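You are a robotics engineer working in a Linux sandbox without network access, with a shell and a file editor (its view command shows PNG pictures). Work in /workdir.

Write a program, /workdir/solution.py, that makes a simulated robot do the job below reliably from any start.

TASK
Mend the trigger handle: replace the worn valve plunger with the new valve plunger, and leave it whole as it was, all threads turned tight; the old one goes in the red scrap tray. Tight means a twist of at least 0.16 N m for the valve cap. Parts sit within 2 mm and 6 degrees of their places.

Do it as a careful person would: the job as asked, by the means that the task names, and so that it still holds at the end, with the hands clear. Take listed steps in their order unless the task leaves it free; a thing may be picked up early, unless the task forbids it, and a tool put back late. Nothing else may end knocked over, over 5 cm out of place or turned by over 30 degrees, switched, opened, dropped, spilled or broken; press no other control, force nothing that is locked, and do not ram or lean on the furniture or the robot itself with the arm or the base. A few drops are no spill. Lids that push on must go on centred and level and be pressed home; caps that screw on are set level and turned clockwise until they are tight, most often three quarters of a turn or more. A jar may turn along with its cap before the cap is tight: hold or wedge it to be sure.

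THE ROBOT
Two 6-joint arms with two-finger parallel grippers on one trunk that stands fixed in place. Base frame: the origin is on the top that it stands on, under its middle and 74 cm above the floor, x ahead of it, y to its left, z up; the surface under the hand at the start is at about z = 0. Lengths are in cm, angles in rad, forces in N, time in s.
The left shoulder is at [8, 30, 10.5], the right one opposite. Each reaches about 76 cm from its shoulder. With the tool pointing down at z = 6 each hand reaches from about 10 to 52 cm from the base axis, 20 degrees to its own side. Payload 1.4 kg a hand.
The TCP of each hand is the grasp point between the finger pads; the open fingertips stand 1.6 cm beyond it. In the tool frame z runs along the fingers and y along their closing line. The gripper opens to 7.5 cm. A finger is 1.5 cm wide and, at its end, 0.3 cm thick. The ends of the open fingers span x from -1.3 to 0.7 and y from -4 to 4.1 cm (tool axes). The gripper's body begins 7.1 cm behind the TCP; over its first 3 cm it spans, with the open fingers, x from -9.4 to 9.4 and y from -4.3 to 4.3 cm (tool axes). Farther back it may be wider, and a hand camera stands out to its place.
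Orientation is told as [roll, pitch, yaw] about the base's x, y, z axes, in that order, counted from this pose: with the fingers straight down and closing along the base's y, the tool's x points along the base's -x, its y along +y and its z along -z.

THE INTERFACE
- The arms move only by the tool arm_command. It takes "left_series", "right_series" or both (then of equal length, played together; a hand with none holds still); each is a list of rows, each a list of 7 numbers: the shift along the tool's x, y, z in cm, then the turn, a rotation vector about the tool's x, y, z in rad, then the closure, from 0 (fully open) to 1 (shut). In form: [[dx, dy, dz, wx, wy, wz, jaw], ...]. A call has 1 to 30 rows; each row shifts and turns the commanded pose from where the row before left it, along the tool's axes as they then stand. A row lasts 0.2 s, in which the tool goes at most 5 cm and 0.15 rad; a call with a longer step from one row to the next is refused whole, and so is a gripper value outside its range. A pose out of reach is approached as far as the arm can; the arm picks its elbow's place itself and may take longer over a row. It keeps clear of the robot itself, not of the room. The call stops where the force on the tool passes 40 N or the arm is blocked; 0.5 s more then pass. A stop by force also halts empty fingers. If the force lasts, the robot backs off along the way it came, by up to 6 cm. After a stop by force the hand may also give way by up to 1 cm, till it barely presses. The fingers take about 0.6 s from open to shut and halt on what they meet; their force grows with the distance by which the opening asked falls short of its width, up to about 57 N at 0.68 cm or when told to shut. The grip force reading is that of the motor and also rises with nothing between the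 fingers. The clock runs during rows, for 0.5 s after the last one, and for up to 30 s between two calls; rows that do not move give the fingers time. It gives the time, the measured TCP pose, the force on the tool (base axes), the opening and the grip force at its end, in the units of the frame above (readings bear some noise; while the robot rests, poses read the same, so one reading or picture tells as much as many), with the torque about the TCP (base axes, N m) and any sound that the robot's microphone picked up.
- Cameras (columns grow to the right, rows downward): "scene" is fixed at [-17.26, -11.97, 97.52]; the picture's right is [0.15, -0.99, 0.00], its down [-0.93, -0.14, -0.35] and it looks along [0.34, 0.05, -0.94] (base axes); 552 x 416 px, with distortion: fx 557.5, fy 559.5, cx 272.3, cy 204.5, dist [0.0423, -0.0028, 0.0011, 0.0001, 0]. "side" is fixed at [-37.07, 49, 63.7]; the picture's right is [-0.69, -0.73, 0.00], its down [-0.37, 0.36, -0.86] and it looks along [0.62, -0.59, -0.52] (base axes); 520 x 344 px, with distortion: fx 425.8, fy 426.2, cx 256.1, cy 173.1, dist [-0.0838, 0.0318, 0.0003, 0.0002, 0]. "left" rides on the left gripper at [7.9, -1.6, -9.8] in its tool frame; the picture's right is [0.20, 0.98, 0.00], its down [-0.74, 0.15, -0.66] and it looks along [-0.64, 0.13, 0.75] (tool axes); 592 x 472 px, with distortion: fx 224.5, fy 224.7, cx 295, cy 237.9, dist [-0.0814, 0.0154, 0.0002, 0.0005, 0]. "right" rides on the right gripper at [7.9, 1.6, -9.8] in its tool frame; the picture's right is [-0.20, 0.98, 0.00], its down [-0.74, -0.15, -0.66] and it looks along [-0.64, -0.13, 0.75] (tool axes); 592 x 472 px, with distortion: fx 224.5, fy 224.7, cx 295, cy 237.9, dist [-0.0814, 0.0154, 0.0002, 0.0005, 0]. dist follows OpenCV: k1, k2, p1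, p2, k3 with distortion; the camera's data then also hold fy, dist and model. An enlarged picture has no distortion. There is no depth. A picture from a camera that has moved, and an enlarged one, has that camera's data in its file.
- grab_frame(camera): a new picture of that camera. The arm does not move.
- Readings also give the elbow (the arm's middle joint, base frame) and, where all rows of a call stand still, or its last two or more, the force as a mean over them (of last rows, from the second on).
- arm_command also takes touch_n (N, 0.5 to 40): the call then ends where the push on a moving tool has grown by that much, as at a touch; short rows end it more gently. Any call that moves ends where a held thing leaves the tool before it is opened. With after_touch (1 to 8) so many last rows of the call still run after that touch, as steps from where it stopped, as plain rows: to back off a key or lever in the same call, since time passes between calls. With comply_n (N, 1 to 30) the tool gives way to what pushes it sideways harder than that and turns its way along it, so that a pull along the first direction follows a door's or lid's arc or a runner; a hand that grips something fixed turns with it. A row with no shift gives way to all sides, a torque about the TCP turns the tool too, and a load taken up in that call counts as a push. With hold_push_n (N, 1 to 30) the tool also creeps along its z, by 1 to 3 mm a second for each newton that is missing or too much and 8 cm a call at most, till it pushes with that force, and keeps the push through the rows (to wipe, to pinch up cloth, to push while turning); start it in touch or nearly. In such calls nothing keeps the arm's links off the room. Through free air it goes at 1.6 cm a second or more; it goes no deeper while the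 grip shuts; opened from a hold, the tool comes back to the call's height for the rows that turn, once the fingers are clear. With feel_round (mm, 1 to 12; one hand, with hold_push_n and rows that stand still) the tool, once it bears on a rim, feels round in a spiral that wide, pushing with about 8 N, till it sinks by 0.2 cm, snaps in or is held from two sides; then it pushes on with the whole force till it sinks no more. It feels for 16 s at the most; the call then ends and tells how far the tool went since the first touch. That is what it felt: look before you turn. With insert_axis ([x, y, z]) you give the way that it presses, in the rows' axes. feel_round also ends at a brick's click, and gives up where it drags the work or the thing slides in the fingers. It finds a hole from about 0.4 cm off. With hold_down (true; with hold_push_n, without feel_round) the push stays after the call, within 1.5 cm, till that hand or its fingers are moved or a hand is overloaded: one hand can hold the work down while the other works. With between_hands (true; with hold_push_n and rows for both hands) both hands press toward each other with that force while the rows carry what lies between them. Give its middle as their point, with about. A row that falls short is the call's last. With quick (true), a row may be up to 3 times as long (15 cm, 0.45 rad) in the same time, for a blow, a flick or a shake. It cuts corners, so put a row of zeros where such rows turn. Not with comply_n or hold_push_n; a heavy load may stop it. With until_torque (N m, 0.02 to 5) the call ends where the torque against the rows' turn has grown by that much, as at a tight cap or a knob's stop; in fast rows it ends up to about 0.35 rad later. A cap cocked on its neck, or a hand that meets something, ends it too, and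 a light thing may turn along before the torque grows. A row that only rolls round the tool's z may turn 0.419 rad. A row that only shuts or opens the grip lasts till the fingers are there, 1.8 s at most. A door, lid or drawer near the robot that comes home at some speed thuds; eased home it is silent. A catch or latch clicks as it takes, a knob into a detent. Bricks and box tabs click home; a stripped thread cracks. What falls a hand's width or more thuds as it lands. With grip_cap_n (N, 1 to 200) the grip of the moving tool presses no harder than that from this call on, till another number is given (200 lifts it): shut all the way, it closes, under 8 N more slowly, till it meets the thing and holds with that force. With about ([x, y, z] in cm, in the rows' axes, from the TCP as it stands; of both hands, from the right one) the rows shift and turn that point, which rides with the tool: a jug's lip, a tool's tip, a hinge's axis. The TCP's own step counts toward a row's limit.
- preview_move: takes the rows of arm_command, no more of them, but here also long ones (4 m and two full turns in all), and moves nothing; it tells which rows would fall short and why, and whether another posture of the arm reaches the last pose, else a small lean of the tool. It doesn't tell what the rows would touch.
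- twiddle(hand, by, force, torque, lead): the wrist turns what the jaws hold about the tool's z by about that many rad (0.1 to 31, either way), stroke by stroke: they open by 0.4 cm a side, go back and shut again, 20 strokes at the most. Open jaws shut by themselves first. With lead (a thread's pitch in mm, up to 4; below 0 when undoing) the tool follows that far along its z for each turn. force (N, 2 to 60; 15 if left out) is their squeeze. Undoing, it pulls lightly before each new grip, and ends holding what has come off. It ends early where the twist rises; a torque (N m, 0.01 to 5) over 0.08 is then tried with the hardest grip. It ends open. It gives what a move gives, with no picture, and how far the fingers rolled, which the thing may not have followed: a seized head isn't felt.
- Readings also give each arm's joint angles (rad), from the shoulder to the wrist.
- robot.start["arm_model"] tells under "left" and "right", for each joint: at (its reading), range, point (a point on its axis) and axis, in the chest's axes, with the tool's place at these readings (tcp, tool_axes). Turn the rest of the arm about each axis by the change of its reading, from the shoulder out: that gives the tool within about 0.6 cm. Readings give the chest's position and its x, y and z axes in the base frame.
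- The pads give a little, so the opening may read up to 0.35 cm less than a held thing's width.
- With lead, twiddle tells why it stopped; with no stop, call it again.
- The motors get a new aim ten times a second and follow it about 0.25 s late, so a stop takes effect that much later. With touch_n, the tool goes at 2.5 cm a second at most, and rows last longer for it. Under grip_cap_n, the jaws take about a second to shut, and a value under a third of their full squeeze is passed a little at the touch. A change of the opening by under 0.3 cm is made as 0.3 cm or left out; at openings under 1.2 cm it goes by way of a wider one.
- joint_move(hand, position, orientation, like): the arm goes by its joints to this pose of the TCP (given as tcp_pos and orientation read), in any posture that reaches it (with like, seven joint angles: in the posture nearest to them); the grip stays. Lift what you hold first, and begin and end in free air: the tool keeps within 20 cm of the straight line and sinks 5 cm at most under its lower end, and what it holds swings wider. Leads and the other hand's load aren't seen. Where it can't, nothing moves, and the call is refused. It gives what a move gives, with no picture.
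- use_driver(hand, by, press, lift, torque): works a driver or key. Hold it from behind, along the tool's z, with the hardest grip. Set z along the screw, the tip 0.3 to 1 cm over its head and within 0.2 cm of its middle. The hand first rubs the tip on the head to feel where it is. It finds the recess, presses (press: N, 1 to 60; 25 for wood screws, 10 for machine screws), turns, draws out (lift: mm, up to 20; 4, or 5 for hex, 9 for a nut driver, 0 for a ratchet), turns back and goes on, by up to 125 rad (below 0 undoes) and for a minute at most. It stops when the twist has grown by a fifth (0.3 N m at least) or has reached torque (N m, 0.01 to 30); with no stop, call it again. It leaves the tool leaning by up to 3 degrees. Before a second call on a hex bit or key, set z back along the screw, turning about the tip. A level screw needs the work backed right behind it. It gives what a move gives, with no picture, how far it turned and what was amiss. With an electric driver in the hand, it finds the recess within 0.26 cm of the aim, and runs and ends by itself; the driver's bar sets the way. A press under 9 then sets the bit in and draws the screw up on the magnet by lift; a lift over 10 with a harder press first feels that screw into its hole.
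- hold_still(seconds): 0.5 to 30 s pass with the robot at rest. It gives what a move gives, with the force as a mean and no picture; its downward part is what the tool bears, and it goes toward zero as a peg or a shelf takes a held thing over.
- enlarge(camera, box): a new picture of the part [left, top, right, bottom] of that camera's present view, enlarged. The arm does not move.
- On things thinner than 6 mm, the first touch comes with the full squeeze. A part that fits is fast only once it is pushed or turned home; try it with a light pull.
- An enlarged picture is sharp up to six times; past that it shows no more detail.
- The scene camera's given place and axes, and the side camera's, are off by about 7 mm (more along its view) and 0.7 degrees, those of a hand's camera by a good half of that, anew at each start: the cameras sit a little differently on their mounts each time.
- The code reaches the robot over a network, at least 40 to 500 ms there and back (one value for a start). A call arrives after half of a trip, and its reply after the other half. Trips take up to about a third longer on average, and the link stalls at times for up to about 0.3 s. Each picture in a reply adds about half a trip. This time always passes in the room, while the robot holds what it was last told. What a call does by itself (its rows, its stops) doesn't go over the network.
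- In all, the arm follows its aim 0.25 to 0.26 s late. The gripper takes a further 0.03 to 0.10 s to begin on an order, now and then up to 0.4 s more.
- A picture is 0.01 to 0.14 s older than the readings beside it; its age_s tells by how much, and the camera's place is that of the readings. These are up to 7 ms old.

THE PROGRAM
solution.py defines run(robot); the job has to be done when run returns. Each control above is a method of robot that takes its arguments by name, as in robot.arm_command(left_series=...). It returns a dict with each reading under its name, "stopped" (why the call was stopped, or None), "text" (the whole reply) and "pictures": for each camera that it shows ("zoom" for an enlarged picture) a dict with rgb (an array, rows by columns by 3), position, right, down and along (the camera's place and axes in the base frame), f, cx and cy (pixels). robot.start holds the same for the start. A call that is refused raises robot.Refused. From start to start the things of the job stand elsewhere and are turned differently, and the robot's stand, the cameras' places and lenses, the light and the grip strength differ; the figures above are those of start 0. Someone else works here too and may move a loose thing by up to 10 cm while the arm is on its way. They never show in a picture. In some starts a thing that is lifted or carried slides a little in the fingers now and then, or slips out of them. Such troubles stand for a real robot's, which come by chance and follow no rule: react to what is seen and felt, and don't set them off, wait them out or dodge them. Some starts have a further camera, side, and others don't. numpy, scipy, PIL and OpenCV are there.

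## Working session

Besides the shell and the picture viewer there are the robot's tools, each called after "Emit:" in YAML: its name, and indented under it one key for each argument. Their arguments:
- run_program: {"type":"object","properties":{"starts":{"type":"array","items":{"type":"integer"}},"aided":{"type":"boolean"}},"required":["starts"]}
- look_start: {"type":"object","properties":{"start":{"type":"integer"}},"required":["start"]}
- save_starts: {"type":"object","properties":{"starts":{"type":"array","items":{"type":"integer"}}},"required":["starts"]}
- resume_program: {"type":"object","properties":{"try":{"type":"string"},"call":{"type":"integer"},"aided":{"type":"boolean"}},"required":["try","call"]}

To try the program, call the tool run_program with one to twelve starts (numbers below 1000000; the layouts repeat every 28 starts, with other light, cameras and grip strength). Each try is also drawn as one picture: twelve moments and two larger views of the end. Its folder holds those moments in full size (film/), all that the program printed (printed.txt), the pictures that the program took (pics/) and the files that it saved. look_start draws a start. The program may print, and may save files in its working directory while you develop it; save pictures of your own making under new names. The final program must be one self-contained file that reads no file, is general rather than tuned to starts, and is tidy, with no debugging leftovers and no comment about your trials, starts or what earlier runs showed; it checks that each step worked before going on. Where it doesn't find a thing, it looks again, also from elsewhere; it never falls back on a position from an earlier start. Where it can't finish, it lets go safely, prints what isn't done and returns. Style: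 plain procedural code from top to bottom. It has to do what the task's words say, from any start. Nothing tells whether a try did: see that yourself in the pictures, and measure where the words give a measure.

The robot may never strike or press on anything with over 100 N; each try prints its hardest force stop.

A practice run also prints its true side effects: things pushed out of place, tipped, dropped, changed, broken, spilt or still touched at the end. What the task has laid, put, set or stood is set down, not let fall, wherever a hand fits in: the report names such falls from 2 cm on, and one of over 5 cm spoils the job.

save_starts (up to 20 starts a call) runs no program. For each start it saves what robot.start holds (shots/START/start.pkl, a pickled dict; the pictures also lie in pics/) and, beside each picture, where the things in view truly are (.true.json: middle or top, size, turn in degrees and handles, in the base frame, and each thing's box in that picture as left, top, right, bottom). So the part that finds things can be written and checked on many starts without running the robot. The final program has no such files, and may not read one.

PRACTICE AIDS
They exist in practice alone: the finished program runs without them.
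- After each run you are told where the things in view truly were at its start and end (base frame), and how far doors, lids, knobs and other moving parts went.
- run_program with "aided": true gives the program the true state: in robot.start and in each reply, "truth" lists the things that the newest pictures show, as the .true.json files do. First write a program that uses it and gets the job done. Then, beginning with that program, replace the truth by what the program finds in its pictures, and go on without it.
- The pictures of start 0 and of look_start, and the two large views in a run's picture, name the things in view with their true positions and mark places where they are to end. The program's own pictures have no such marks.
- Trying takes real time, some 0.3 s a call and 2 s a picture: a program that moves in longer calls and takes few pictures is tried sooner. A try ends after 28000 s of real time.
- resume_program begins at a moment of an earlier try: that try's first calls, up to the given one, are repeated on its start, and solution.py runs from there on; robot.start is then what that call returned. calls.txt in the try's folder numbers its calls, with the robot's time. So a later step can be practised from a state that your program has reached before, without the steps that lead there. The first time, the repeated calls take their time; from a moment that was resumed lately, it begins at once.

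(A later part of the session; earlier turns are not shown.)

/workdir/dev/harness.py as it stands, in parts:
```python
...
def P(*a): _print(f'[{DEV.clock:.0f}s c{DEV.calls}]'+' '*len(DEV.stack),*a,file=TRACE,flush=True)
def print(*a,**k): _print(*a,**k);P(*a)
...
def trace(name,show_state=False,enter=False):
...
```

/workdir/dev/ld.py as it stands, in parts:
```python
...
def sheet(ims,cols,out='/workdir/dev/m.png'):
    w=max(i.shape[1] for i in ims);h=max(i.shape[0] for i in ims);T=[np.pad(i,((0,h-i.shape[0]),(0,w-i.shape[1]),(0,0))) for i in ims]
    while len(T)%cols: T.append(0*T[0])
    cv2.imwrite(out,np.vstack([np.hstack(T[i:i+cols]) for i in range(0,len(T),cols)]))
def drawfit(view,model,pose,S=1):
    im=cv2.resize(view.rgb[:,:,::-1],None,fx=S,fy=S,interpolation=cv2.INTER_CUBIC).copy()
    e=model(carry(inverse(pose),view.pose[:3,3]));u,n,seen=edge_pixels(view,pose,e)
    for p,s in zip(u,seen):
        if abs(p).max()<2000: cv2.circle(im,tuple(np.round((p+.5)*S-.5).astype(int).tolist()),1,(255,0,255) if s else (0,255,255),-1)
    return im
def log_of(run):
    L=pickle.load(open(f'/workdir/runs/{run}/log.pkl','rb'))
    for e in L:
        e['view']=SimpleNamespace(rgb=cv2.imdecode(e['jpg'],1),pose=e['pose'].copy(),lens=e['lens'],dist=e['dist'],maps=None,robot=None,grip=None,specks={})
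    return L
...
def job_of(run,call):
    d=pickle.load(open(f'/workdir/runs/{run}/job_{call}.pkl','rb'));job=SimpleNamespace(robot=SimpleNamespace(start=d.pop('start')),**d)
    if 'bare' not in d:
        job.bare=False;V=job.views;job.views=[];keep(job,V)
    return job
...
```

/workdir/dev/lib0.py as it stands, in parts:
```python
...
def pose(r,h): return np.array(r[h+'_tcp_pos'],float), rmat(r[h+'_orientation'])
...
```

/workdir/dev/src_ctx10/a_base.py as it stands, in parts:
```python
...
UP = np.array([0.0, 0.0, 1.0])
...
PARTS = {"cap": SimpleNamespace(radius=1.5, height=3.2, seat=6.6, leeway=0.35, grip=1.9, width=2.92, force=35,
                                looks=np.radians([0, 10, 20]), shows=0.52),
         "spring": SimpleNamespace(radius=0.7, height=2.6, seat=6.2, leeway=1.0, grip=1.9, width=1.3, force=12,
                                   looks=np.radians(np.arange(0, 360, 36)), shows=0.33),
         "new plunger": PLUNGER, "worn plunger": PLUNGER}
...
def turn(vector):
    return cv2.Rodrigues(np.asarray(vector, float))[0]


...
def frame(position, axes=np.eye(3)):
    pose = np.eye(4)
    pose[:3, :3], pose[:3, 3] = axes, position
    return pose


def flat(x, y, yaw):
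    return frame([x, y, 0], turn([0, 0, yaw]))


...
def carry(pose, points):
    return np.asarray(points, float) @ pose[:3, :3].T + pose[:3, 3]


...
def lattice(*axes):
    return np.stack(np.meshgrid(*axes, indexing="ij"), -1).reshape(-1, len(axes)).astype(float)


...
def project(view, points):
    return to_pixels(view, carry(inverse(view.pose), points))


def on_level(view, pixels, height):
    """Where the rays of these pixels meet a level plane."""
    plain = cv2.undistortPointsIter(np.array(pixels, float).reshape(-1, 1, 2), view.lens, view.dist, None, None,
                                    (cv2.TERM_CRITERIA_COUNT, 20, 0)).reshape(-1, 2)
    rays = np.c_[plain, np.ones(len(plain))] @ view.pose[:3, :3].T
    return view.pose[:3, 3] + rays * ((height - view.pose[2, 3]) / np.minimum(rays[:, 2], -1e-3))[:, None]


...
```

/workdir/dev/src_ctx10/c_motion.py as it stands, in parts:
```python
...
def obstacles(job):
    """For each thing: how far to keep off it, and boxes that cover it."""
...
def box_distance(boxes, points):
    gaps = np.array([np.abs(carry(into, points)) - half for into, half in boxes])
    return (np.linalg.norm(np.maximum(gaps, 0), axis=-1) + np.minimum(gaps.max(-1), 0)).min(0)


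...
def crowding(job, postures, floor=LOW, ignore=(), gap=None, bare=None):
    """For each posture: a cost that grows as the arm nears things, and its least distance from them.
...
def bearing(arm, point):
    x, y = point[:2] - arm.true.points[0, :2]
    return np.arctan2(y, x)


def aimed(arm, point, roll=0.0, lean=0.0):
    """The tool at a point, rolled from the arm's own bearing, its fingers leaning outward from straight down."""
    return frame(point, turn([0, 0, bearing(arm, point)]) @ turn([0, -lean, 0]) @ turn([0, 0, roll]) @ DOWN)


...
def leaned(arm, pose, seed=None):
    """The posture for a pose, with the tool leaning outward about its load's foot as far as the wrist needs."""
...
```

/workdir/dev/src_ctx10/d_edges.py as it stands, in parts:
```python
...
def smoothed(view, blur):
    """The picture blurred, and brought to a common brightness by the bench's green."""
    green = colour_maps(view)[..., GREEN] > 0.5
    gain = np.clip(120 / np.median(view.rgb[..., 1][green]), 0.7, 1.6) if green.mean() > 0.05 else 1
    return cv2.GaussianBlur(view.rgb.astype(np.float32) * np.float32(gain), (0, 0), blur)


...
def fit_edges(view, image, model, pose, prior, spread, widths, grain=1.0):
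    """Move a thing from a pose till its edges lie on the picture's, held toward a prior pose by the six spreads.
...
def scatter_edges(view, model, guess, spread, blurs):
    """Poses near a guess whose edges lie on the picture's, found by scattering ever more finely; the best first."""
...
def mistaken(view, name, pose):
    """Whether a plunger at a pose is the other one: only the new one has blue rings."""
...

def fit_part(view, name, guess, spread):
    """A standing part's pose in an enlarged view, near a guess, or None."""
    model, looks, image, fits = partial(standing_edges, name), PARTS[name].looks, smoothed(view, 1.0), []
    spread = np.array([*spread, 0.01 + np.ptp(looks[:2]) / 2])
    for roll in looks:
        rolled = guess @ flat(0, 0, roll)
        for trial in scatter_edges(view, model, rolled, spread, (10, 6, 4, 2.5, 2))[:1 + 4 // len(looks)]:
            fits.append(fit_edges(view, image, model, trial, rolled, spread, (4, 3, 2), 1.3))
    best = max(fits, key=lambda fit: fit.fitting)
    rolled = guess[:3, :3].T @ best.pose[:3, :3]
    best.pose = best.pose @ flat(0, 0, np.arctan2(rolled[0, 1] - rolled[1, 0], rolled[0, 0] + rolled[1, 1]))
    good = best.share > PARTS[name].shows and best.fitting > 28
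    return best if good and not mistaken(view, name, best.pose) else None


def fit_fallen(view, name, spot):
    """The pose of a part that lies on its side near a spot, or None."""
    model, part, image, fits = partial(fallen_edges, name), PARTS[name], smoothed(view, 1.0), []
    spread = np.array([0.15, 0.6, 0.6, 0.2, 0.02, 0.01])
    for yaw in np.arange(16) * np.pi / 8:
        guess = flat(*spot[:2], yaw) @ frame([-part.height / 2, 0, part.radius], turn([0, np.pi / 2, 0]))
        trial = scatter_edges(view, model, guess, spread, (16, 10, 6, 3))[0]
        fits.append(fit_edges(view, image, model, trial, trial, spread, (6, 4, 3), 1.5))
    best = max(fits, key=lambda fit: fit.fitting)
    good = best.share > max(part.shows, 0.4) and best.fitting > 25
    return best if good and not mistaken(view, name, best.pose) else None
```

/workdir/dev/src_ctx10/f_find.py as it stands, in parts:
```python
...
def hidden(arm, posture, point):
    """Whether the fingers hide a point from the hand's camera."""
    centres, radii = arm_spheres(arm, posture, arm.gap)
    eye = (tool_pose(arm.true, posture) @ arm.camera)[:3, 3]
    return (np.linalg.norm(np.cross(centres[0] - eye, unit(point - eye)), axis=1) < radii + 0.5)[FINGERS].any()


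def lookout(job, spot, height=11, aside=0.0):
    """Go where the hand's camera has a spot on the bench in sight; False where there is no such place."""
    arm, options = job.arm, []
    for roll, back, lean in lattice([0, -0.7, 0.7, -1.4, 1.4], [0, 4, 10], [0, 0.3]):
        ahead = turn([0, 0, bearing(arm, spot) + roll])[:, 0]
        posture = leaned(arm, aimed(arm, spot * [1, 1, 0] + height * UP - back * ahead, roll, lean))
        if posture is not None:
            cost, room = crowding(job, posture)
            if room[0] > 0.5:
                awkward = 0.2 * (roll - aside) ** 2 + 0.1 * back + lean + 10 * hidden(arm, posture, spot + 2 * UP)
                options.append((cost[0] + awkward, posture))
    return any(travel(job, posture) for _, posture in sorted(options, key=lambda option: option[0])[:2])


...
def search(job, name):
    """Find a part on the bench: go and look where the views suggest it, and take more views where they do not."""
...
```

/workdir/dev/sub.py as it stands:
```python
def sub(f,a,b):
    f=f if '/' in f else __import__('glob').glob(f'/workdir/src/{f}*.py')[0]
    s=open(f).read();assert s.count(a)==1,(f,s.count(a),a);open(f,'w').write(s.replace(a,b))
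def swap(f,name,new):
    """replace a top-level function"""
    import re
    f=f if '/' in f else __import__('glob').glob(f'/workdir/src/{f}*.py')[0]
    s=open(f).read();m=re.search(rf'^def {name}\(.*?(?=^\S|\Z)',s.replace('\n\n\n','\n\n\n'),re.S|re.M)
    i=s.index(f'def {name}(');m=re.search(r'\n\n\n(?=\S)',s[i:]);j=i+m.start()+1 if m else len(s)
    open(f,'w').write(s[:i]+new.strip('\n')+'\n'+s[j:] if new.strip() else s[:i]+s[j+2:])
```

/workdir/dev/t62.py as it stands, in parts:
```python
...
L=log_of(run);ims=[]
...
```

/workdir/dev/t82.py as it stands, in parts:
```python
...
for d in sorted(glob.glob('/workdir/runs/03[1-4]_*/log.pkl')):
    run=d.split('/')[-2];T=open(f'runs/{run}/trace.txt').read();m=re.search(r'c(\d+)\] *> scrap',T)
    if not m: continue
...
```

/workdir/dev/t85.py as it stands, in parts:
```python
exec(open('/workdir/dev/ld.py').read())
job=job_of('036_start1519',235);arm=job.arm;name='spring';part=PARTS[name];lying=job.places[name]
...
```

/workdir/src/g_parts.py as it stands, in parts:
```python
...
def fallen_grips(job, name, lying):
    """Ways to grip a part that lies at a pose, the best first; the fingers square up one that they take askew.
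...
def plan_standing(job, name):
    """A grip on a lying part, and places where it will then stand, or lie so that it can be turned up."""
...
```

```bash
cd /workdir && grep -H "fallen" runs/*/trace.txt | sed 's/runs\///; s/\/trace.txt//; s/  */ /g' | cut -c1-150; ls dev/*.py | grep -v 't[0-9]'; cat dev/r.py
```

```text
029_start13:[463s c235] fallen cap share 0.73 at [ 22.09 -13.64 1.77] tilt[-55.9 -12.5] TRUE [20.9, -14.1, 1.5] tilt 90 z [0.0, 3.1]
029_start13:[471s c239] fallen spring share 0.44 at [ 31.28 -29.44 -0.15] tilt[-56.7 -8.2] TRUE [29.8, -29.7, 0.7] tilt 90 z [-0.3, 1.6]
029_start13:[479s c243] fallen new plunger share 0.52 at [ 30.08 -36.32 0.51] tilt[-53.8 19.1] TRUE [37.9, -36.1, 0.7] tilt 90 z [-0.3, 1.7]
029_start13:[490s c253] fallen worn plunger NOT TRUE [27.9, -35.9, 0.7] tilt 90 z [-0.2, 1.7]
029_start13:[499s c257] fallen worn plunger NOT TRUE [27.9, -35.9, 0.7] tilt 90 z [-0.2, 1.7]
029_start13:[523s c271] fallen worn plunger NOT TRUE [27.9, -35.9, 0.7] tilt 90 z [-0.2, 1.7]
029_start13:[523s c272] fallen worn plunger NOT TRUE [27.9, -35.9, 0.7] tilt 90 z [-0.2, 1.7]
029_start13:[540s c279] fallen worn plunger NOT TRUE [27.9, -35.9, 0.7] tilt 90 z [-0.2, 1.7]
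030_start13:[463s c235] fallen cap share 0.75 at [ 22.1 -13.57 1.72] tilt[-55.9 -12.5] TRUE [20.9, -14.1, 1.5] tilt 90 z [0.0, 3.1]
030_start13:[470s c239] fallen spring NOT TRUE [29.8, -29.7, 0.7] tilt 90 z [-0.3, 1.6]
030_start13:[478s c246] fallen spring share 0.44 at [ 31.28 -29.29 -0.06] tilt[-56.5 -8.9] TRUE [29.8, -29.7, 0.7] tilt 90 z [-0.3, 1.6]
030_start13:[485s c250] fallen new plunger NOT TRUE [37.9, -36.1, 0.7] tilt 90 z [-0.3, 1.7]
030_start13:[485s c251] fallen new plunger share 0.64 at [ 40.02 -36.22 0.93] tilt[-55.9 12.4] TRUE [37.9, -36.1, 0.7] tilt 90 z [-0.3, 1.7]
030_start13:[495s c255] fallen worn plunger share 0.68 at [ 30.01 -36.24 0.91] tilt[-54.2 18.5] TRUE [27.9, -35.9, 0.7] tilt 90 z [-0.2, 1.7]
030_start13:[545s c283] fallen worn plunger share 0.48 at [26.32 -3.33 1.66] tilt[-40.2 -40.8] TRUE [35.9, -7.0, 0.7] tilt 90 z [-0.2, 1.7]
030_start13:[575s c300] fallen worn plunger share 0.78 at [37.18 -5.25 1.17] tilt[-45.8 -34.5] TRUE [35.9, -7.0, 0.7] tilt 90 z [-0.2, 1.7]
030_start13:[727s c383] fallen new plunger share 0.67 at [ 21.71 -23.85 0.95] tilt[-45.4 34.9] TRUE [20.1, -22.7, 0.7] tilt 90 z [-0.3, 1.8]
031_start124:[318s c185] fallen spring share 0.49 at [34.1 -8. 0.59] tilt[ 40.5 -40.5] 
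031_start124:[471s c273] fallen spring NOT 
031_start124:[485s c283] fallen spring share 0.46 at [18.55 6.59 1.1 ] tilt[22.5 52.7] 
031_start124:[518s c300] fallen spring share 0.46 at [18.64 6.86 0.91] tilt[21.1 53.2] 
031_start124:[545s c312] fallen spring NOT 
031_start124:[559s c324] fallen spring share 0.46 at [19.52 9.15 0.78] tilt[-21.4 -53.1] 
031_start124:[609s c354] fallen spring share 0.56 at [13.92 -9.08 1.08] tilt[12.9 55.8] 
031_start124:[664s c379] fallen spring share 0.50 at [ 42.92 -16.6 0.85] tilt[-22.8 52.5] 
032_start852:[392s c232] fallen worn plunger NOT 
032_start852:[392s c233] fallen worn plunger NOT 
032_start852:[401s c237] fallen worn plunger NOT 
032_start852:[401s c238] fallen worn plunger NOT 
032_start852:[410s c242] fallen worn plunger NOT 
032_start852:[410s c243] fallen worn plunger NOT 
032_start852:[437s c257] fallen worn plunger NOT 
032_start852:[437s c258] fallen worn plunger NOT 
032_start852:[490s c269] fallen worn plunger NOT 
032_start852:[496s c273] fallen worn plunger NOT 
032_start873:[287s c156] fallen new plunger NOT 
032_start873:[292s c163] fallen new plunger NOT 
032_start873:[292s c164] fallen new plunger NOT 
032_start873:[301s c168] fallen new plunger NOT 
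032_start873:[301s c169] fallen new plunger NOT 
032_start873:[316s c178] fallen new plunger NOT 
032_start873:[316s c179] fallen new plunger NOT 
032_start873:[325s c183] fallen new plunger NOT 
032_start873:[325s c184] fallen new plunger NOT 
032_start873:[334s c188] fallen new plunger NOT 
032_start873:[334s c189] fallen new plunger NOT 
032_start873:[378s c207] fallen new plunger NOT 
032_start873:[406s c232] fallen new plunger NOT 
032_start873:[406s c233] fallen new plunger NOT 
032_start873:[415s c240] fallen new plunger NOT 
032_start873:[415s c241] fallen new plunger NOT 
032_start873:[424s c245] fallen new plunger NOT 
032_start873:[424s c246] fallen new plunger NOT 
032_start873:[439s c255] fallen new plunger NOT 
032_start873:[439s c256] fallen new plunger NOT 
032_start873:[448s c260] fallen new plunger NOT 
032_start873:[448s c261] fallen new plunger NOT 
032_start873:[455s c265] fallen new plunger NOT 
032_start873:[455s c266] fallen new plunger NOT 
032_start873:[465s c270] fallen new plunger NOT 
033_start1181:[38s c22] fallen new plunger NOT TRUE [6.5, 3.6, 2.3] tilt 0 z [0.0, 4.5]
033_start1181:[38s c23] fallen new plunger NOT TRUE [6.5, 3.6, 2.3] tilt 0 z [0.0, 4.5]
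033_start1181:[48s c27] fallen new plunger NOT TRUE [6.5, 3.6, 2.3] tilt 0 z [0.0, 4.5]
033_start1181:[48s c28] fallen new plunger NOT TRUE [6.5, 3.6, 2.3] tilt 0 z [0.0, 4.5]
034_start1244:[524s c275] fallen new plunger NOT 
034_start1244:[533s c282] fallen new plunger NOT 
034_start1244:[533s c283] fallen new plunger NOT 
034_start1244:[546s c289] fallen new plunger NOT 
034_start1244:[546s c290] fallen new plunger NOT 
034_start1244:[560s c297] fallen new plunger NOT 
034_start1244:[560s c298] fallen new plunger NOT 
034_start1244:[570s c302] fallen new plunger NOT 
034_start1244:[570s c303] fallen new plunger NOT 
034_start1244:[580s c307] fallen new plunger NOT 
034_start1244:[580s c308] fallen new plunger NOT 
034_start1244:[601s c317] fallen new plunger NOT 
034_start1244:[610s c321] fallen new plunger NOT 
034_start1244:[610s c322] fallen new plunger NOT 
034_start1244:[673s c342] fallen new plunger NOT 
034_start1244:[673s c343] fallen new plunger NOT 
034_start1244:[723s c352] fallen new plunger NOT 
034_start1244:[734s c356] fallen new plunger NOT 
036_start1519:[362s c186] fallen spring NOT 
036_start1519:[362s c187] fallen spring share 0.40 at [ 24.26 -10.06 0.79] tilt[41.1 40. ] 
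036_start1519:[401s c209] fallen spring NOT 
036_start1519:[401s c210] fallen spring NOT 
036_start1519:[412s c214] fallen spring NOT 
036_start1519:[412s c215] fallen spring NOT 
036_start1519:[441s c225] fallen spring NOT 
036_start1519:[451s c229] fallen spring NOT 
036_start1519:[451s c230] fallen spring NOT 
036_start1519:[466s c234] fallen spring share 0.44 at [ 19.8 -27.93 0.14] tilt[-43.7 -37. ] 
036_start1519:[472s c235] Stopped: the spring has fallen where the hand cannot pick it up. Not done: put the spring back; screw the cap on tight.
dev/ba.py
dev/ba2.py
dev/e1.py
dev/e2.py
dev/e3.py
dev/e4.py
dev/ev.py
dev/fx.py
dev/harness.py
dev/lay.py
dev/ld.py
dev/lib0.py
dev/mont.py
dev/mv.py
dev/none.py
dev/ov.py
dev/r.py
dev/sheet.py
dev/show.py
dev/sub.py
dev/sum.py
dev/x1.py
dev/x2.py
dev/x3.py
dev/x4.py
dev/x5.py
dev/x6.py
RUN='018_start13',84
```

```bash
cd /workdir && cat > dev/t86.py <<'EOF'
exec(open('/workdir/dev/ld.py').read())
import re
items=[]
for f in sorted(glob.glob('/workdir/runs/*/trace.txt')):
    T=[l for l in open(f) if re.search(r'\] *fallen ',l)]
    if not T: continue
    run=f.split('/')[-2];L={e['call']:e for e in log_of(run) if e['box']}
    for l in T:
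        c=int(re.search(r'c(\d+)',l).group(1));e=L[c];name=re.search(r'fallen (.*?) (NOT|share)',l).group(1)
        v=e['view'];v.grip=e['camera'],e['gap'];g=e['fits'][0]['guess']
        spot=on_level(v,project(v,g[:3,3]+PARTS[name].height/2*UP),PARTS[name].radius)[0]
        items.append(SimpleNamespace(run=run,call=c,name=name,view=v,spot=spot,old='share' in l))
pickle.dump(items,open('/workdir/dev/fallen.pkl','wb'));print(len(items))
ims=[]
for d in items:
    if d.name=='spring':
        im=cv2.resize(d.view.rgb[:,:,::-1],(296,236),interpolation=cv2.INTER_AREA);cv2.putText(im,f"{d.run[-6:]} c{d.call} {d.old}",(4,16),0,.5,(255,255,255),1);ims.append(im)
sheet(ims,6)
EOF
python dev/t86.py
```

```text
92
```

View /workdir/dev/m.png

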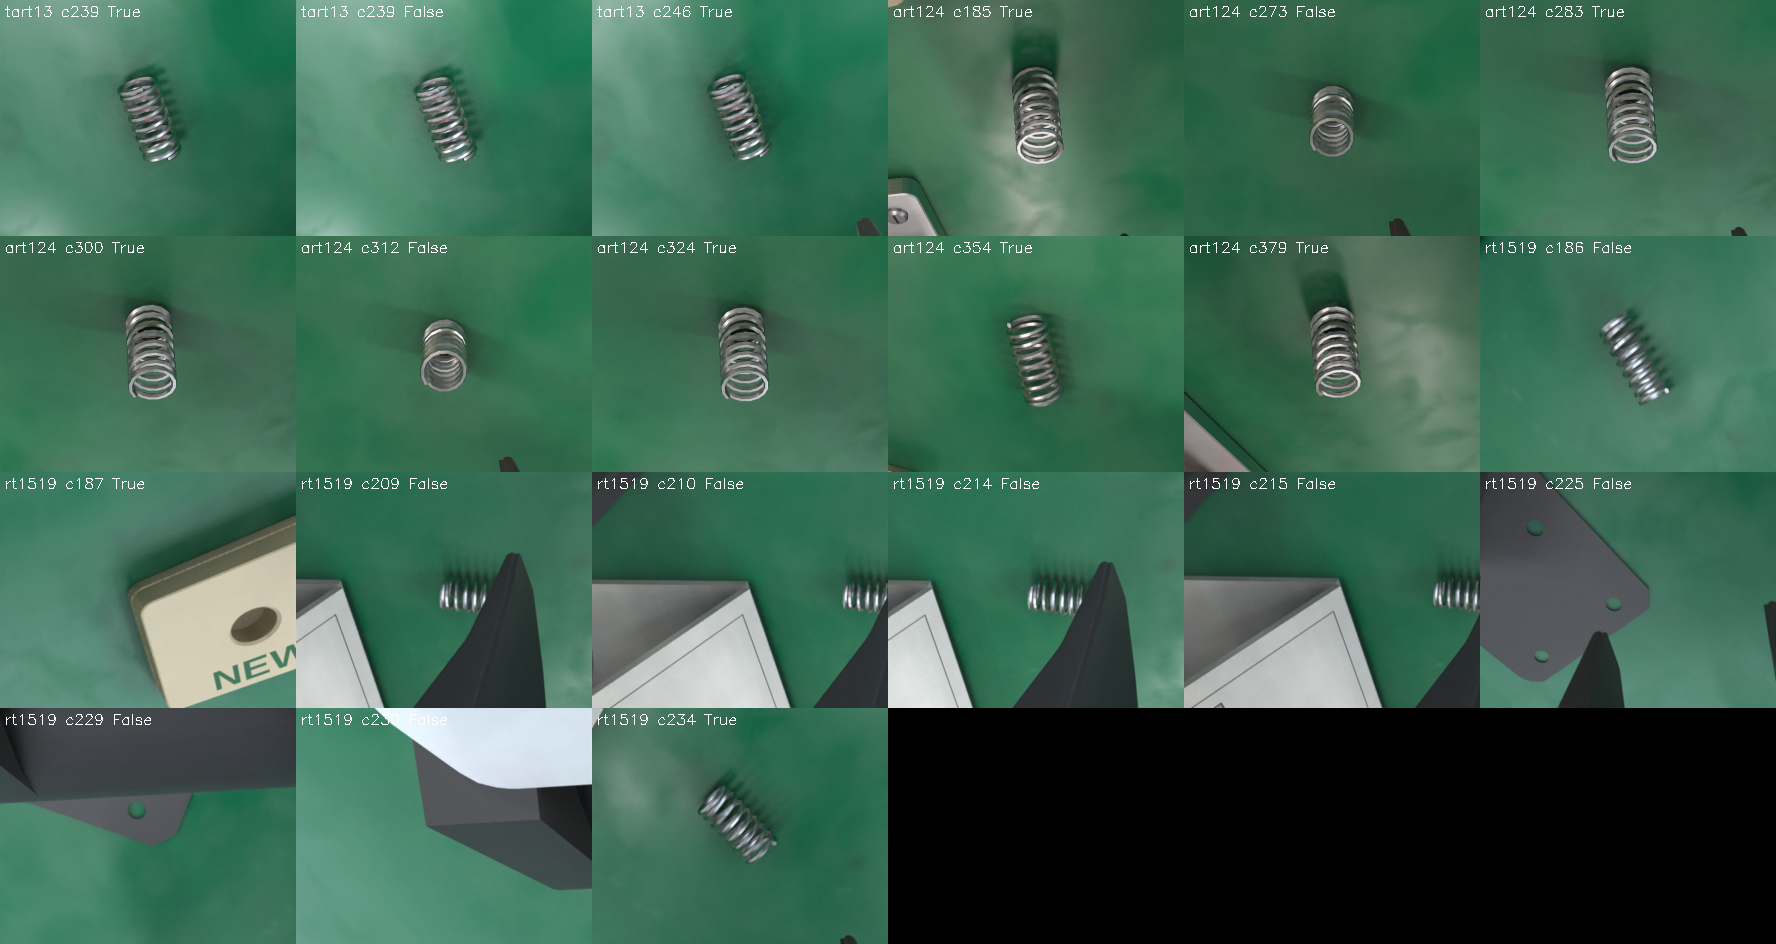

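```bash
cd /workdir && cat > dev/t87.py <<'EOF'
exec(open('/workdir/dev/ld.py').read())
items=[d for d in pickle.load(open('/workdir/dev/fallen.pkl','rb')) if d.name=='spring']
def best_fit(view,name,guess,spread,blurs=(10,6,4,2.5,2)):
    model, looks, image, fits = partial(standing_edges, name), PARTS[name].looks, smoothed(view, 1.0), []
    spread = np.array([*spread, 0.01 + np.ptp(looks[:2]) / 2])
    for roll in looks:
        rolled = guess @ flat(0, 0, roll)
        for trial in scatter_edges(view, model, rolled, spread, blurs)[:1 + 4 // len(looks)]:
            fits.append(fit_edges(view, image, model, trial, rolled, spread, (4, 3, 2), 1.3))
    return max(fits, key=lambda fit: fit.fitting)
ims=[]
for d in items:
    view,name,spot=d.view,d.name,d.spot;t=time.time()
    model, part, image, fits = partial(fallen_edges, name), PARTS[name], smoothed(view, 1.0), []
    spread = np.array([0.15, 0.6, 0.6, 0.2, 0.02, 0.01])
    for yaw in np.arange(16) * np.pi / 8:
        guess = flat(*spot[:2], yaw) @ frame([-part.height / 2, 0, part.radius], turn([0, np.pi / 2, 0]))
        trial = scatter_edges(view, model, guess, spread, (16, 10, 6, 3))[0]
        fits.append(fit_edges(view, image, model, trial, trial, spread, (6, 4, 3), 1.5))
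    b=max(fits,key=lambda f:f.fitting);t1=time.time()
    c=best_fit(view,name,b.pose,[.15,.15,.2,.08,.04]);t2=time.time()
    s=best_fit(view,name,frame(on_level(view,project(view,spot),1.3)[0]*[1,1,0]),[.6,.6,.3,.02,.02])
    print(d.run,d.call,f'outline {b.share:.2f} {b.fitting} coil {c.share:.2f} {c.fitting} standing {s.share:.2f} {s.fitting}',carry(b.pose,1.3*UP),carry(c.pose,1.3*UP),c.pose[:3,2],f'{t1-t:.1f} {t2-t1:.1f}')
    im=drawfit(view,spring_edges,c.pose);m=project(view,spot).astype(int);m=np.clip(m,[148,118],[444,354]);ims.append(im[m[1]-118:m[1]+118,m[0]-148:m[0]+148])
sheet(ims,6)
EOF
python dev/t87.py
```

```text
029_start13 239 outline 0.44 32 coil 0.34 103 standing 0.24 16 [ 29.99 -29.63  -0.18] [ 29.78 -29.47   0.42] [-0.99 -0.11 -0.  ] 1.6 1.9
030_start13 239 outline 0.39 28 coil 0.31 95 standing 0.22 16 [ 30.02 -29.58  -0.1 ] [ 29.84 -29.45   0.42] [-0.99 -0.11 -0.  ] 1.6 1.9
030_start13 246 outline 0.44 32 coil 0.36 110 standing 0.23 18 [ 30.   -29.49  -0.12] [ 29.79 -29.47   0.46] [-0.99 -0.17  0.02] 1.6 1.8
031_start124 185 outline 0.49 35 coil 0.18 49 standing 0.36 88 [35.02 -8.92  0.6 ] [35.12 -9.01  0.45] [ 0.69 -0.7   0.19] 1.6 1.7
031_start124 273 outline 0.31 22 coil 0.18 49 standing 0.47 38 [18.48  6.97  0.63] [18.51  7.09  0.6 ] [ 0.39  0.91 -0.16] 1.7 2.0
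031_start124 283 outline 0.46 33 coil 0.19 51 standing 0.44 102 [19.06  7.79  1.08] [19.17  8.11  0.73] [0.4  0.91 0.12] 1.7 1.6
031_start124 300 outline 0.46 33 coil 0.19 55 standing 0.42 104 [19.12  8.07  0.88] [19.12  8.14  0.94] [0.39 0.91 0.15] 1.7 1.8
031_start124 312 outline 0.28 20 coil 0.14 48 standing 0.58 37 [18.39  6.91  0.58] [18.43  7.02  0.36] [ 0.34  0.94 -0.01] 1.7 1.8
031_start124 324 outline 0.46 33 coil 0.25 70 standing 0.42 104 [19.03  7.94  0.84] [19.18  8.37  0.36] [-0.38 -0.92 -0.12] 1.7 1.6
031_start124 354 outline 0.56 40 coil 0.40 132 standing 0.29 23 [14.21 -7.82  1.07] [14.19 -7.78  1.06] [0.23 0.97 0.  ] 1.7 1.8
031_start124 379 outline 0.50 36 coil 0.22 59 standing 0.46 111 [ 42.4  -15.41   0.91] [ 42.18 -14.76   1.44] [-0.44  0.89 -0.11] 1.8 1.6
036_start1519 186 outline 0.36 26 coil 0.25 79 standing 0.22 20 [ 18.4  -28.57   0.53] [ 18.4  -28.61   0.94] [0.77 0.64 0.04] 1.7 1.9
036_start1519 187 outline 0.40 29 coil 0.11 26 standing 0.04 8 [25.19 -9.16  0.8 ] [25.17 -9.14  0.73] [ 0.71  0.7  -0.04] 1.8 2.0
036_start1519 209 outline 0.31 22 coil 0.20 61 standing 0.09 17 [ 18.62 -28.78   0.68] [ 18.67 -28.9    0.67] [0.8  0.6  0.03] 1.8 2.0
036_start1519 210 outline 0.39 28 coil 0.10 30 standing 0.03 8 [ 14.49 -33.78   0.76] [ 14.42 -33.62   0.98] [0.58 0.81 0.09] 1.8 2.1
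036_start1519 214 outline 0.32 23 coil 0.19 62 standing 0.08 16 [ 18.58 -28.81   0.63] [ 18.66 -28.95   0.57] [0.84 0.54 0.12] 1.8 2.1
036_start1519 215 outline 0.38 27 coil 0.09 27 standing 0.04 11 [ 14.22 -33.92   0.73] [ 14.26 -33.81   0.83] [0.61 0.79 0.05] 1.9 2.1
036_start1519 225 outline 0.36 26 coil 0.08 27 standing 0.08 13 [  3.28 -20.99   0.76] [  3.28 -21.     0.74] [ 0.06  1.   -0.05] 1.9 2.2
036_start1519 229 outline 0.33 24 coil 0.07 21 standing 0.12 9 [  3.88 -20.26   0.56] [  3.73 -20.08   0.39] [ 0.91  0.42 -0.01] 1.9 1.9
036_start1519 230 outline 0.33 24 coil 0.09 27 standing 0.10 7 [ 12.72 -20.09   0.63] [ 12.8  -20.07   0.55] [ 0.99 -0.14 -0.06] 1.9 2.0
036_start1519 234 outline 0.44 32 coil 0.23 70 standing 0.19 15 [ 18.81 -28.77   0.09] [ 18.88 -28.74   0.2 ] [-0.74 -0.67  0.01] 1.9 2.1
```

View /workdir/dev/m.png

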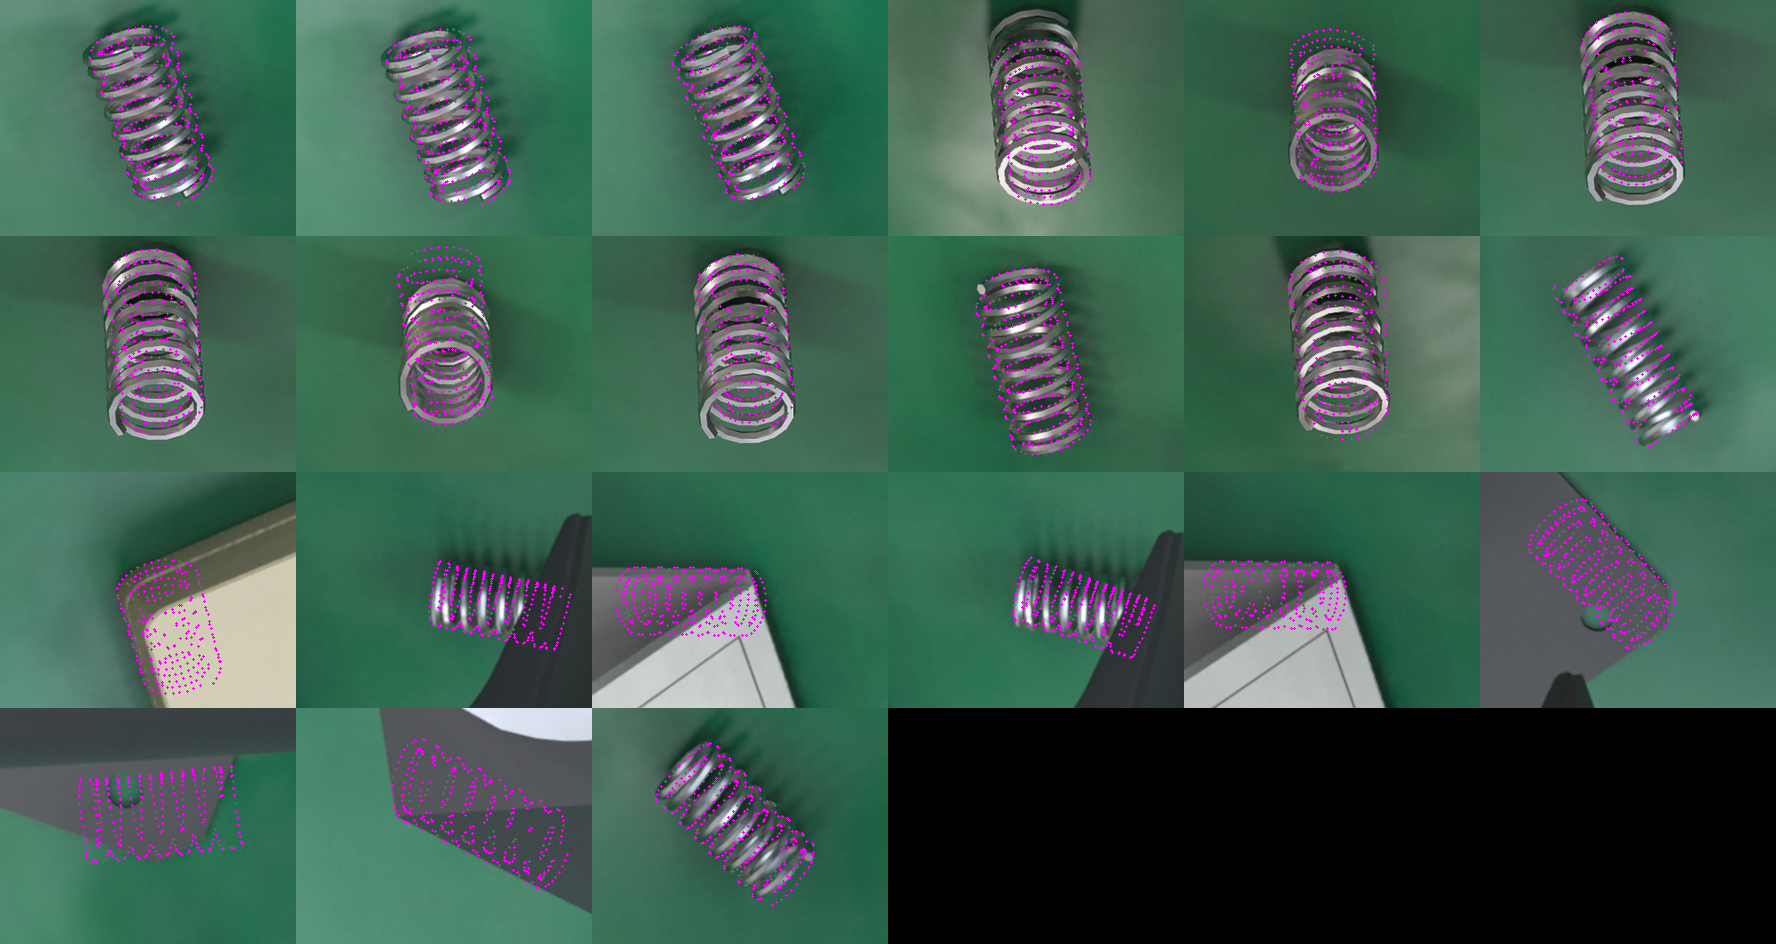

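```bash
cd /workdir && python - <<'EOF'
exec(open('dev/sub.py').read())
swap('d','fit_part','''
def best_fit(view, name, guess, spread):
    """The fit of a part to an enlarged view, near a guess, however it is turned about its axis."""
    model, looks, image, fits = partial(standing_edges, name), PARTS[name].looks, smoothed(view, 1.0), []
    spread = np.array([*spread, 0.01 + np.ptp(looks[:2]) / 2])
    for roll in looks:
        rolled = guess @ flat(0, 0, roll)
        for trial in scatter_edges(view, model, rolled, spread, (10, 6, 4, 2.5, 2))[:1 + 4 // len(looks)]:
            fits.append(fit_edges(view, image, model, trial, rolled, spread, (4, 3, 2), 1.3))
    best = max(fits, key=lambda fit: fit.fitting)
    rolled = guess[:3, :3].T @ best.pose[:3, :3]
    best.pose = best.pose @ flat(0, 0, np.arctan2(rolled[0, 1] - rolled[1, 0], rolled[0, 0] + rolled[1, 1]))
    return best


def fit_part(view, name, guess, spread):
    """The fit of a standing part, or None if the view does not bear it out."""
    best = best_fit(view, name, guess, spread)
    good = best.share > PARTS[name].shows and best.fitting > 28
    return best if good and not mistaken(view, name, best.pose) else None


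def on_side(part, middle, yaw):
    """The pose of a part that lies with its middle at a spot and its top toward the yaw."""
    return flat(*middle[:2], yaw) @ frame([-part.height / 2, 0, part.radius], turn([0, np.pi / 2, 0]))
''')
swap('d','fit_fallen','''
def fit_fallen(view, name, spot):
    """The fit of a part that lies on its side near a spot, or None. A spring must show its coils too."""
    model, part, image, fits = partial(fallen_edges, name), PARTS[name], smoothed(view, 1.0), []
    spread = np.array([0.15, 0.6, 0.6, 0.2, 0.02, 0.01])
    for yaw in np.arange(16) * np.pi / 8:
        trial = scatter_edges(view, model, on_side(part, spot, yaw), spread, (16, 10, 6, 3))[0]
        fits.append(fit_edges(view, image, model, trial, trial, spread, (6, 4, 3), 1.5))
    best, least = max(fits, key=lambda fit: fit.fitting), part.shows
    if name == "spring":
        best, least = best_fit(view, name, best.pose, [0.15, 0.15, 0.2, 0.08, 0.04]), 0.2
    if best.share < least or best.fitting < 26 or mistaken(view, name, best.pose):
        return None
    middle = on_level(view, project(view, carry(best.pose, part.height / 2 * UP)), part.radius)[0]
    best.pose = on_side(part, middle, np.arctan2(best.pose[1, 2], best.pose[0, 2]))
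    return best
''')
EOF
cat > dev/t88.py <<'EOF'
exec(open('/workdir/dev/ld.py').read())
for d in pickle.load(open('/workdir/dev/fallen.pkl','rb')):
    if d.name=='spring' or d.old:
        f=fit_fallen(d.view,d.name,d.spot)
        print(d.run,d.call,d.name,d.old,f and (round(f.share,2),carry(f.pose,PARTS[d.name].height/2*UP),f.pose[:2,2]))
job=job_of('036_start1519',235);arm=job.arm;spot=np.array([18.45,-29.38,0]);job.places.pop('spring')
for roll, back, lean in lattice([0, -0.7, 0.7, -1.4, 1.4], [-3,0, 4, 10], [-.3,0, 0.3]):
    ahead = turn([0, 0, bearing(arm, spot) + roll])[:, 0]
    posture = leaned(arm, aimed(arm, spot * [1, 1, 0] + 11 * UP - back * ahead, roll, lean))
    if posture is not None:
        cost, room = crowding(job, posture)
        if room[0]>.3: print(roll,back,lean,cost,room,hidden(arm,posture,spot+2*UP),hidden(arm,posture,spot+.7*UP))
EOF
python dev/t88.py
```

```text
029_start13 235 cap True (np.float64(0.73), array([ 20.59, -13.95,   1.5 ]), array([-0.98, -0.22]))
029_start13 239 spring True (np.float64(0.34), array([ 29.67, -29.42,   0.7 ]), array([-0.99, -0.11]))
029_start13 243 new plunger True None
030_start13 235 cap True (np.float64(0.75), array([ 20.59, -13.89,   1.5 ]), array([-0.98, -0.22]))
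030_start13 239 spring False (np.float64(0.31), array([ 29.72, -29.41,   0.7 ]), array([-0.99, -0.11]))
030_start13 246 spring True (np.float64(0.36), array([ 29.7 , -29.45,   0.7 ]), array([-0.99, -0.17]))
030_start13 251 new plunger True (np.float64(0.64), array([ 37.95, -35.79,   0.75]), array([-0.98,  0.22]))
030_start13 255 worn plunger True (np.float64(0.68), array([ 27.98, -35.56,   0.75]), array([-0.95,  0.32]))
030_start13 283 worn plunger True None
030_start13 300 worn plunger True (np.float64(0.78), array([35.75, -6.57,  0.75]), array([-0.8, -0.6]))
030_start13 383 new plunger True (np.float64(0.67), array([ 20.01, -22.44,   0.75]), array([-0.79,  0.61]))
031_start124 185 spring True None
031_start124 273 spring False None
031_start124 283 spring True None
031_start124 300 spring True None
031_start124 312 spring False None
031_start124 324 spring True (np.float64(0.25), array([19.04,  8.05,  0.7 ]), array([-0.38, -0.92]))
031_start124 354 spring True (np.float64(0.4), array([14.26, -7.64,  0.7 ]), array([0.23, 0.97]))
031_start124 379 spring True (np.float64(0.22), array([ 42.55, -15.46,   0.7 ]), array([-0.45,  0.89]))
036_start1519 186 spring False (np.float64(0.25), array([ 18.43, -28.66,   0.7 ]), array([0.77, 0.64]))
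036_start1519 187 spring True None
036_start1519 209 spring False None
036_start1519 210 spring False None
036_start1519 214 spring False None
036_start1519 215 spring False None
036_start1519 225 spring False None
036_start1519 229 spring False None
036_start1519 230 spring False None
036_start1519 234 spring True (np.float64(0.23), array([ 18.69, -28.7 ,   0.7 ]), array([-0.74, -0.67]))
0.0 -3.0 -0.3 [0.] [2.51] False False
0.0 -3.0 0.0 [0.] [1.95] False False
0.0 -3.0 0.3 [0.62] [0.58] False False
0.0 0.0 -0.3 [0.15] [0.99] False False
0.0 0.0 0.0 [0.46] [0.49] False False
-0.7 -3.0 -0.3 [0.] [2.22] False False
-0.7 -3.0 0.0 [0.] [2.45] False False
-0.7 -3.0 0.3 [0.] [2.02] False False
0.7 -3.0 -0.3 [0.] [2.22] False False
0.7 -3.0 0.0 [0.] [2.46] False False
0.7 -3.0 0.3 [0.14] [0.75] False False
-1.4 10.0 -0.3 [0.] [1.92] True True
-1.4 10.0 0.0 [0.] [1.69] True True
-1.4 10.0 0.3 [0.7] [0.49] False False
1.4 10.0 0.0 [3.38] [0.31] False False
1.4 10.0 0.3 [3.6] [0.45] False False
```

```bash
cd /workdir && python - <<'EOF'
exec(open('dev/sub.py').read())
sub('f','''lattice([0, -0.7, 0.7, -1.4, 1.4], [0, 4, 10], [0, 0.3]):''','''lattice([0, -0.7, 0.7, -1.4, 1.4], [-3, 0, 4, 10], [0, 0.3]):''')
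sub('f','''                awkward = 0.2 * (roll - aside) ** 2 + 0.1 * back + lean + 10 * hidden(arm, posture, spot + 2 * UP)
                options.append((cost[0] + awkward, posture))''','''                awkward = 0.2 * (roll - aside) ** 2 + max(0.1 * back, -0.3 * back) + lean
                options.append((cost[0] + awkward + 10 * hidden(arm, posture, spot + 2 * UP), posture))''')
EOF
cat > dev/t89.py <<'EOF'
exec(open('/workdir/dev/ld.py').read())
import re
from multiprocessing import Pool
name=sys.argv[1];N=int(sys.argv[2])
def one(run):
    T=open(f'/workdir/runs/{run}/trace.txt').read();m=re.search(rf'c(\d+)\] > take_from_bench {name}',T)
    if not m: return ''
    job=job_of(run,m.group(1));rng=np.random.default_rng(1);p0=job.places.pop(name)[:3,3]*[1,1,0];part=PARTS[name];bad=[];n=0;up=0;t=time.time()
    B=[b for _,bs in obstacles(job).values() for b in bs]
    while n<N:
        d=rng.uniform(-10,10,2);yaw=rng.uniform(0,6.28)
        p=p0+[*d,0]
        if np.hypot(*d)>10 or box_distance(B,p+.7*UP)<part.height/2+.3: continue
        n+=1;job.places[name]=on_side(part,p,yaw)
        try: g,pl=plan_standing(job,name);up+=g.turns_up
        except Unfinished:
            o=job.places.pop(name);near=min((round(float(box_distance(b,p+.7*UP)),1),k) for k,(_,b) in obstacles(job).items());job.places[name]=o
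            bad.append((round(float(np.linalg.norm((p-job.arm.true.points[0])[:2]))),*near,len(fallen_grips(job,name,o))))
        job.places.pop(name)
    return f'{run} up {up} bad {len(bad)}/{N} {(time.time()-t)/N:.1f}s {bad}'
runs=[r.split('/')[-1] for r in sorted(glob.glob('/workdir/runs/034_*'))+sorted(glob.glob('/workdir/runs/036_*'))[2:]]
with Pool(3) as P:
    for r in P.imap(one,runs): print(r,flush=True)
EOF
nproc; OMP_NUM_THREADS=1 timeout 550 python dev/t89.py spring 12
```

```text
2
034_start1209 up 1 bad 3/12 1.6s [(14, 2.5, 'handle', 1), (24, 1.9, 'leaflet', 0), (13, 1.7, 'handle', 0)]

034_start1262 up 1 bad 4/12 1.0s [(30, 2.2, 'leaflet', 0), (31, 2.1, 'leaflet', 0), (22, 1.9, 'handle', 0), (26, 1.8, 'leaflet', 0)]

034_start1330 up 3 bad 3/12 1.5s [(14, 2.1, 'handle', 1), (24, 3.1, 'leaflet', 0), (23, 2.0, 'cap', 0)]
034_start1361 up 4 bad 5/12 1.1s [(30, 1.7, 'leaflet', 0), (17, 2.6, 'handle', 0), (26, 3.0, 'leaflet', 0), (25, 2.5, 'leaflet', 0), (14, 2.8, 'handle', 0)]
034_start1392 up 3 bad 4/12 2.1s [(14, 2.3, 'handle', 0), (15, 2.0, 'cap', 0), (19, 1.7, 'tray', 0), (26, 1.8, 'leaflet', 0)]
034_start1421 up 4 bad 0/12 1.2s []
034_start1450 up 4 bad 3/12 1.5s [(15, 2.0, 'handle', 0), (28, 2.4, 'leaflet', 0), (25, 2.1, 'leaflet', 0)]
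034_start1487 up 1 bad 2/12 1.3s [(22, 2.0, 'leaflet', 0), (15, 2.8, 'handle', 0)]
036_start1519 up 0 bad 5/12 1.0s [(25, 2.4, 'handle', 0), (10, 8.2, 'leaflet', 0), (11, 7.2, 'leaflet', 0), (10, 12.8, 'leaflet', 0), (12, 13.3, 'handle', 0)]
036_start1524 up 4 bad 1/12 1.5s [(20, 3.2, 'leaflet', 0)]
036_start1553 up 4 bad 1/12 1.8s [(13, 12.9, 'handle', 0)]
036_start1584 up 2 bad 1/12 1.8s [(23, 3.0, 'foot', 0)]
036_start1614 up 0 bad 3/12 1.2s [(35, 1.6, 'handle', 0), (28, 3.0, 'handle', 0), (29, 1.9, 'handle', 0)]
036_start1629 up 6 bad 1/12 0.9s [(22, 2.9, 'handle', 0)]
```

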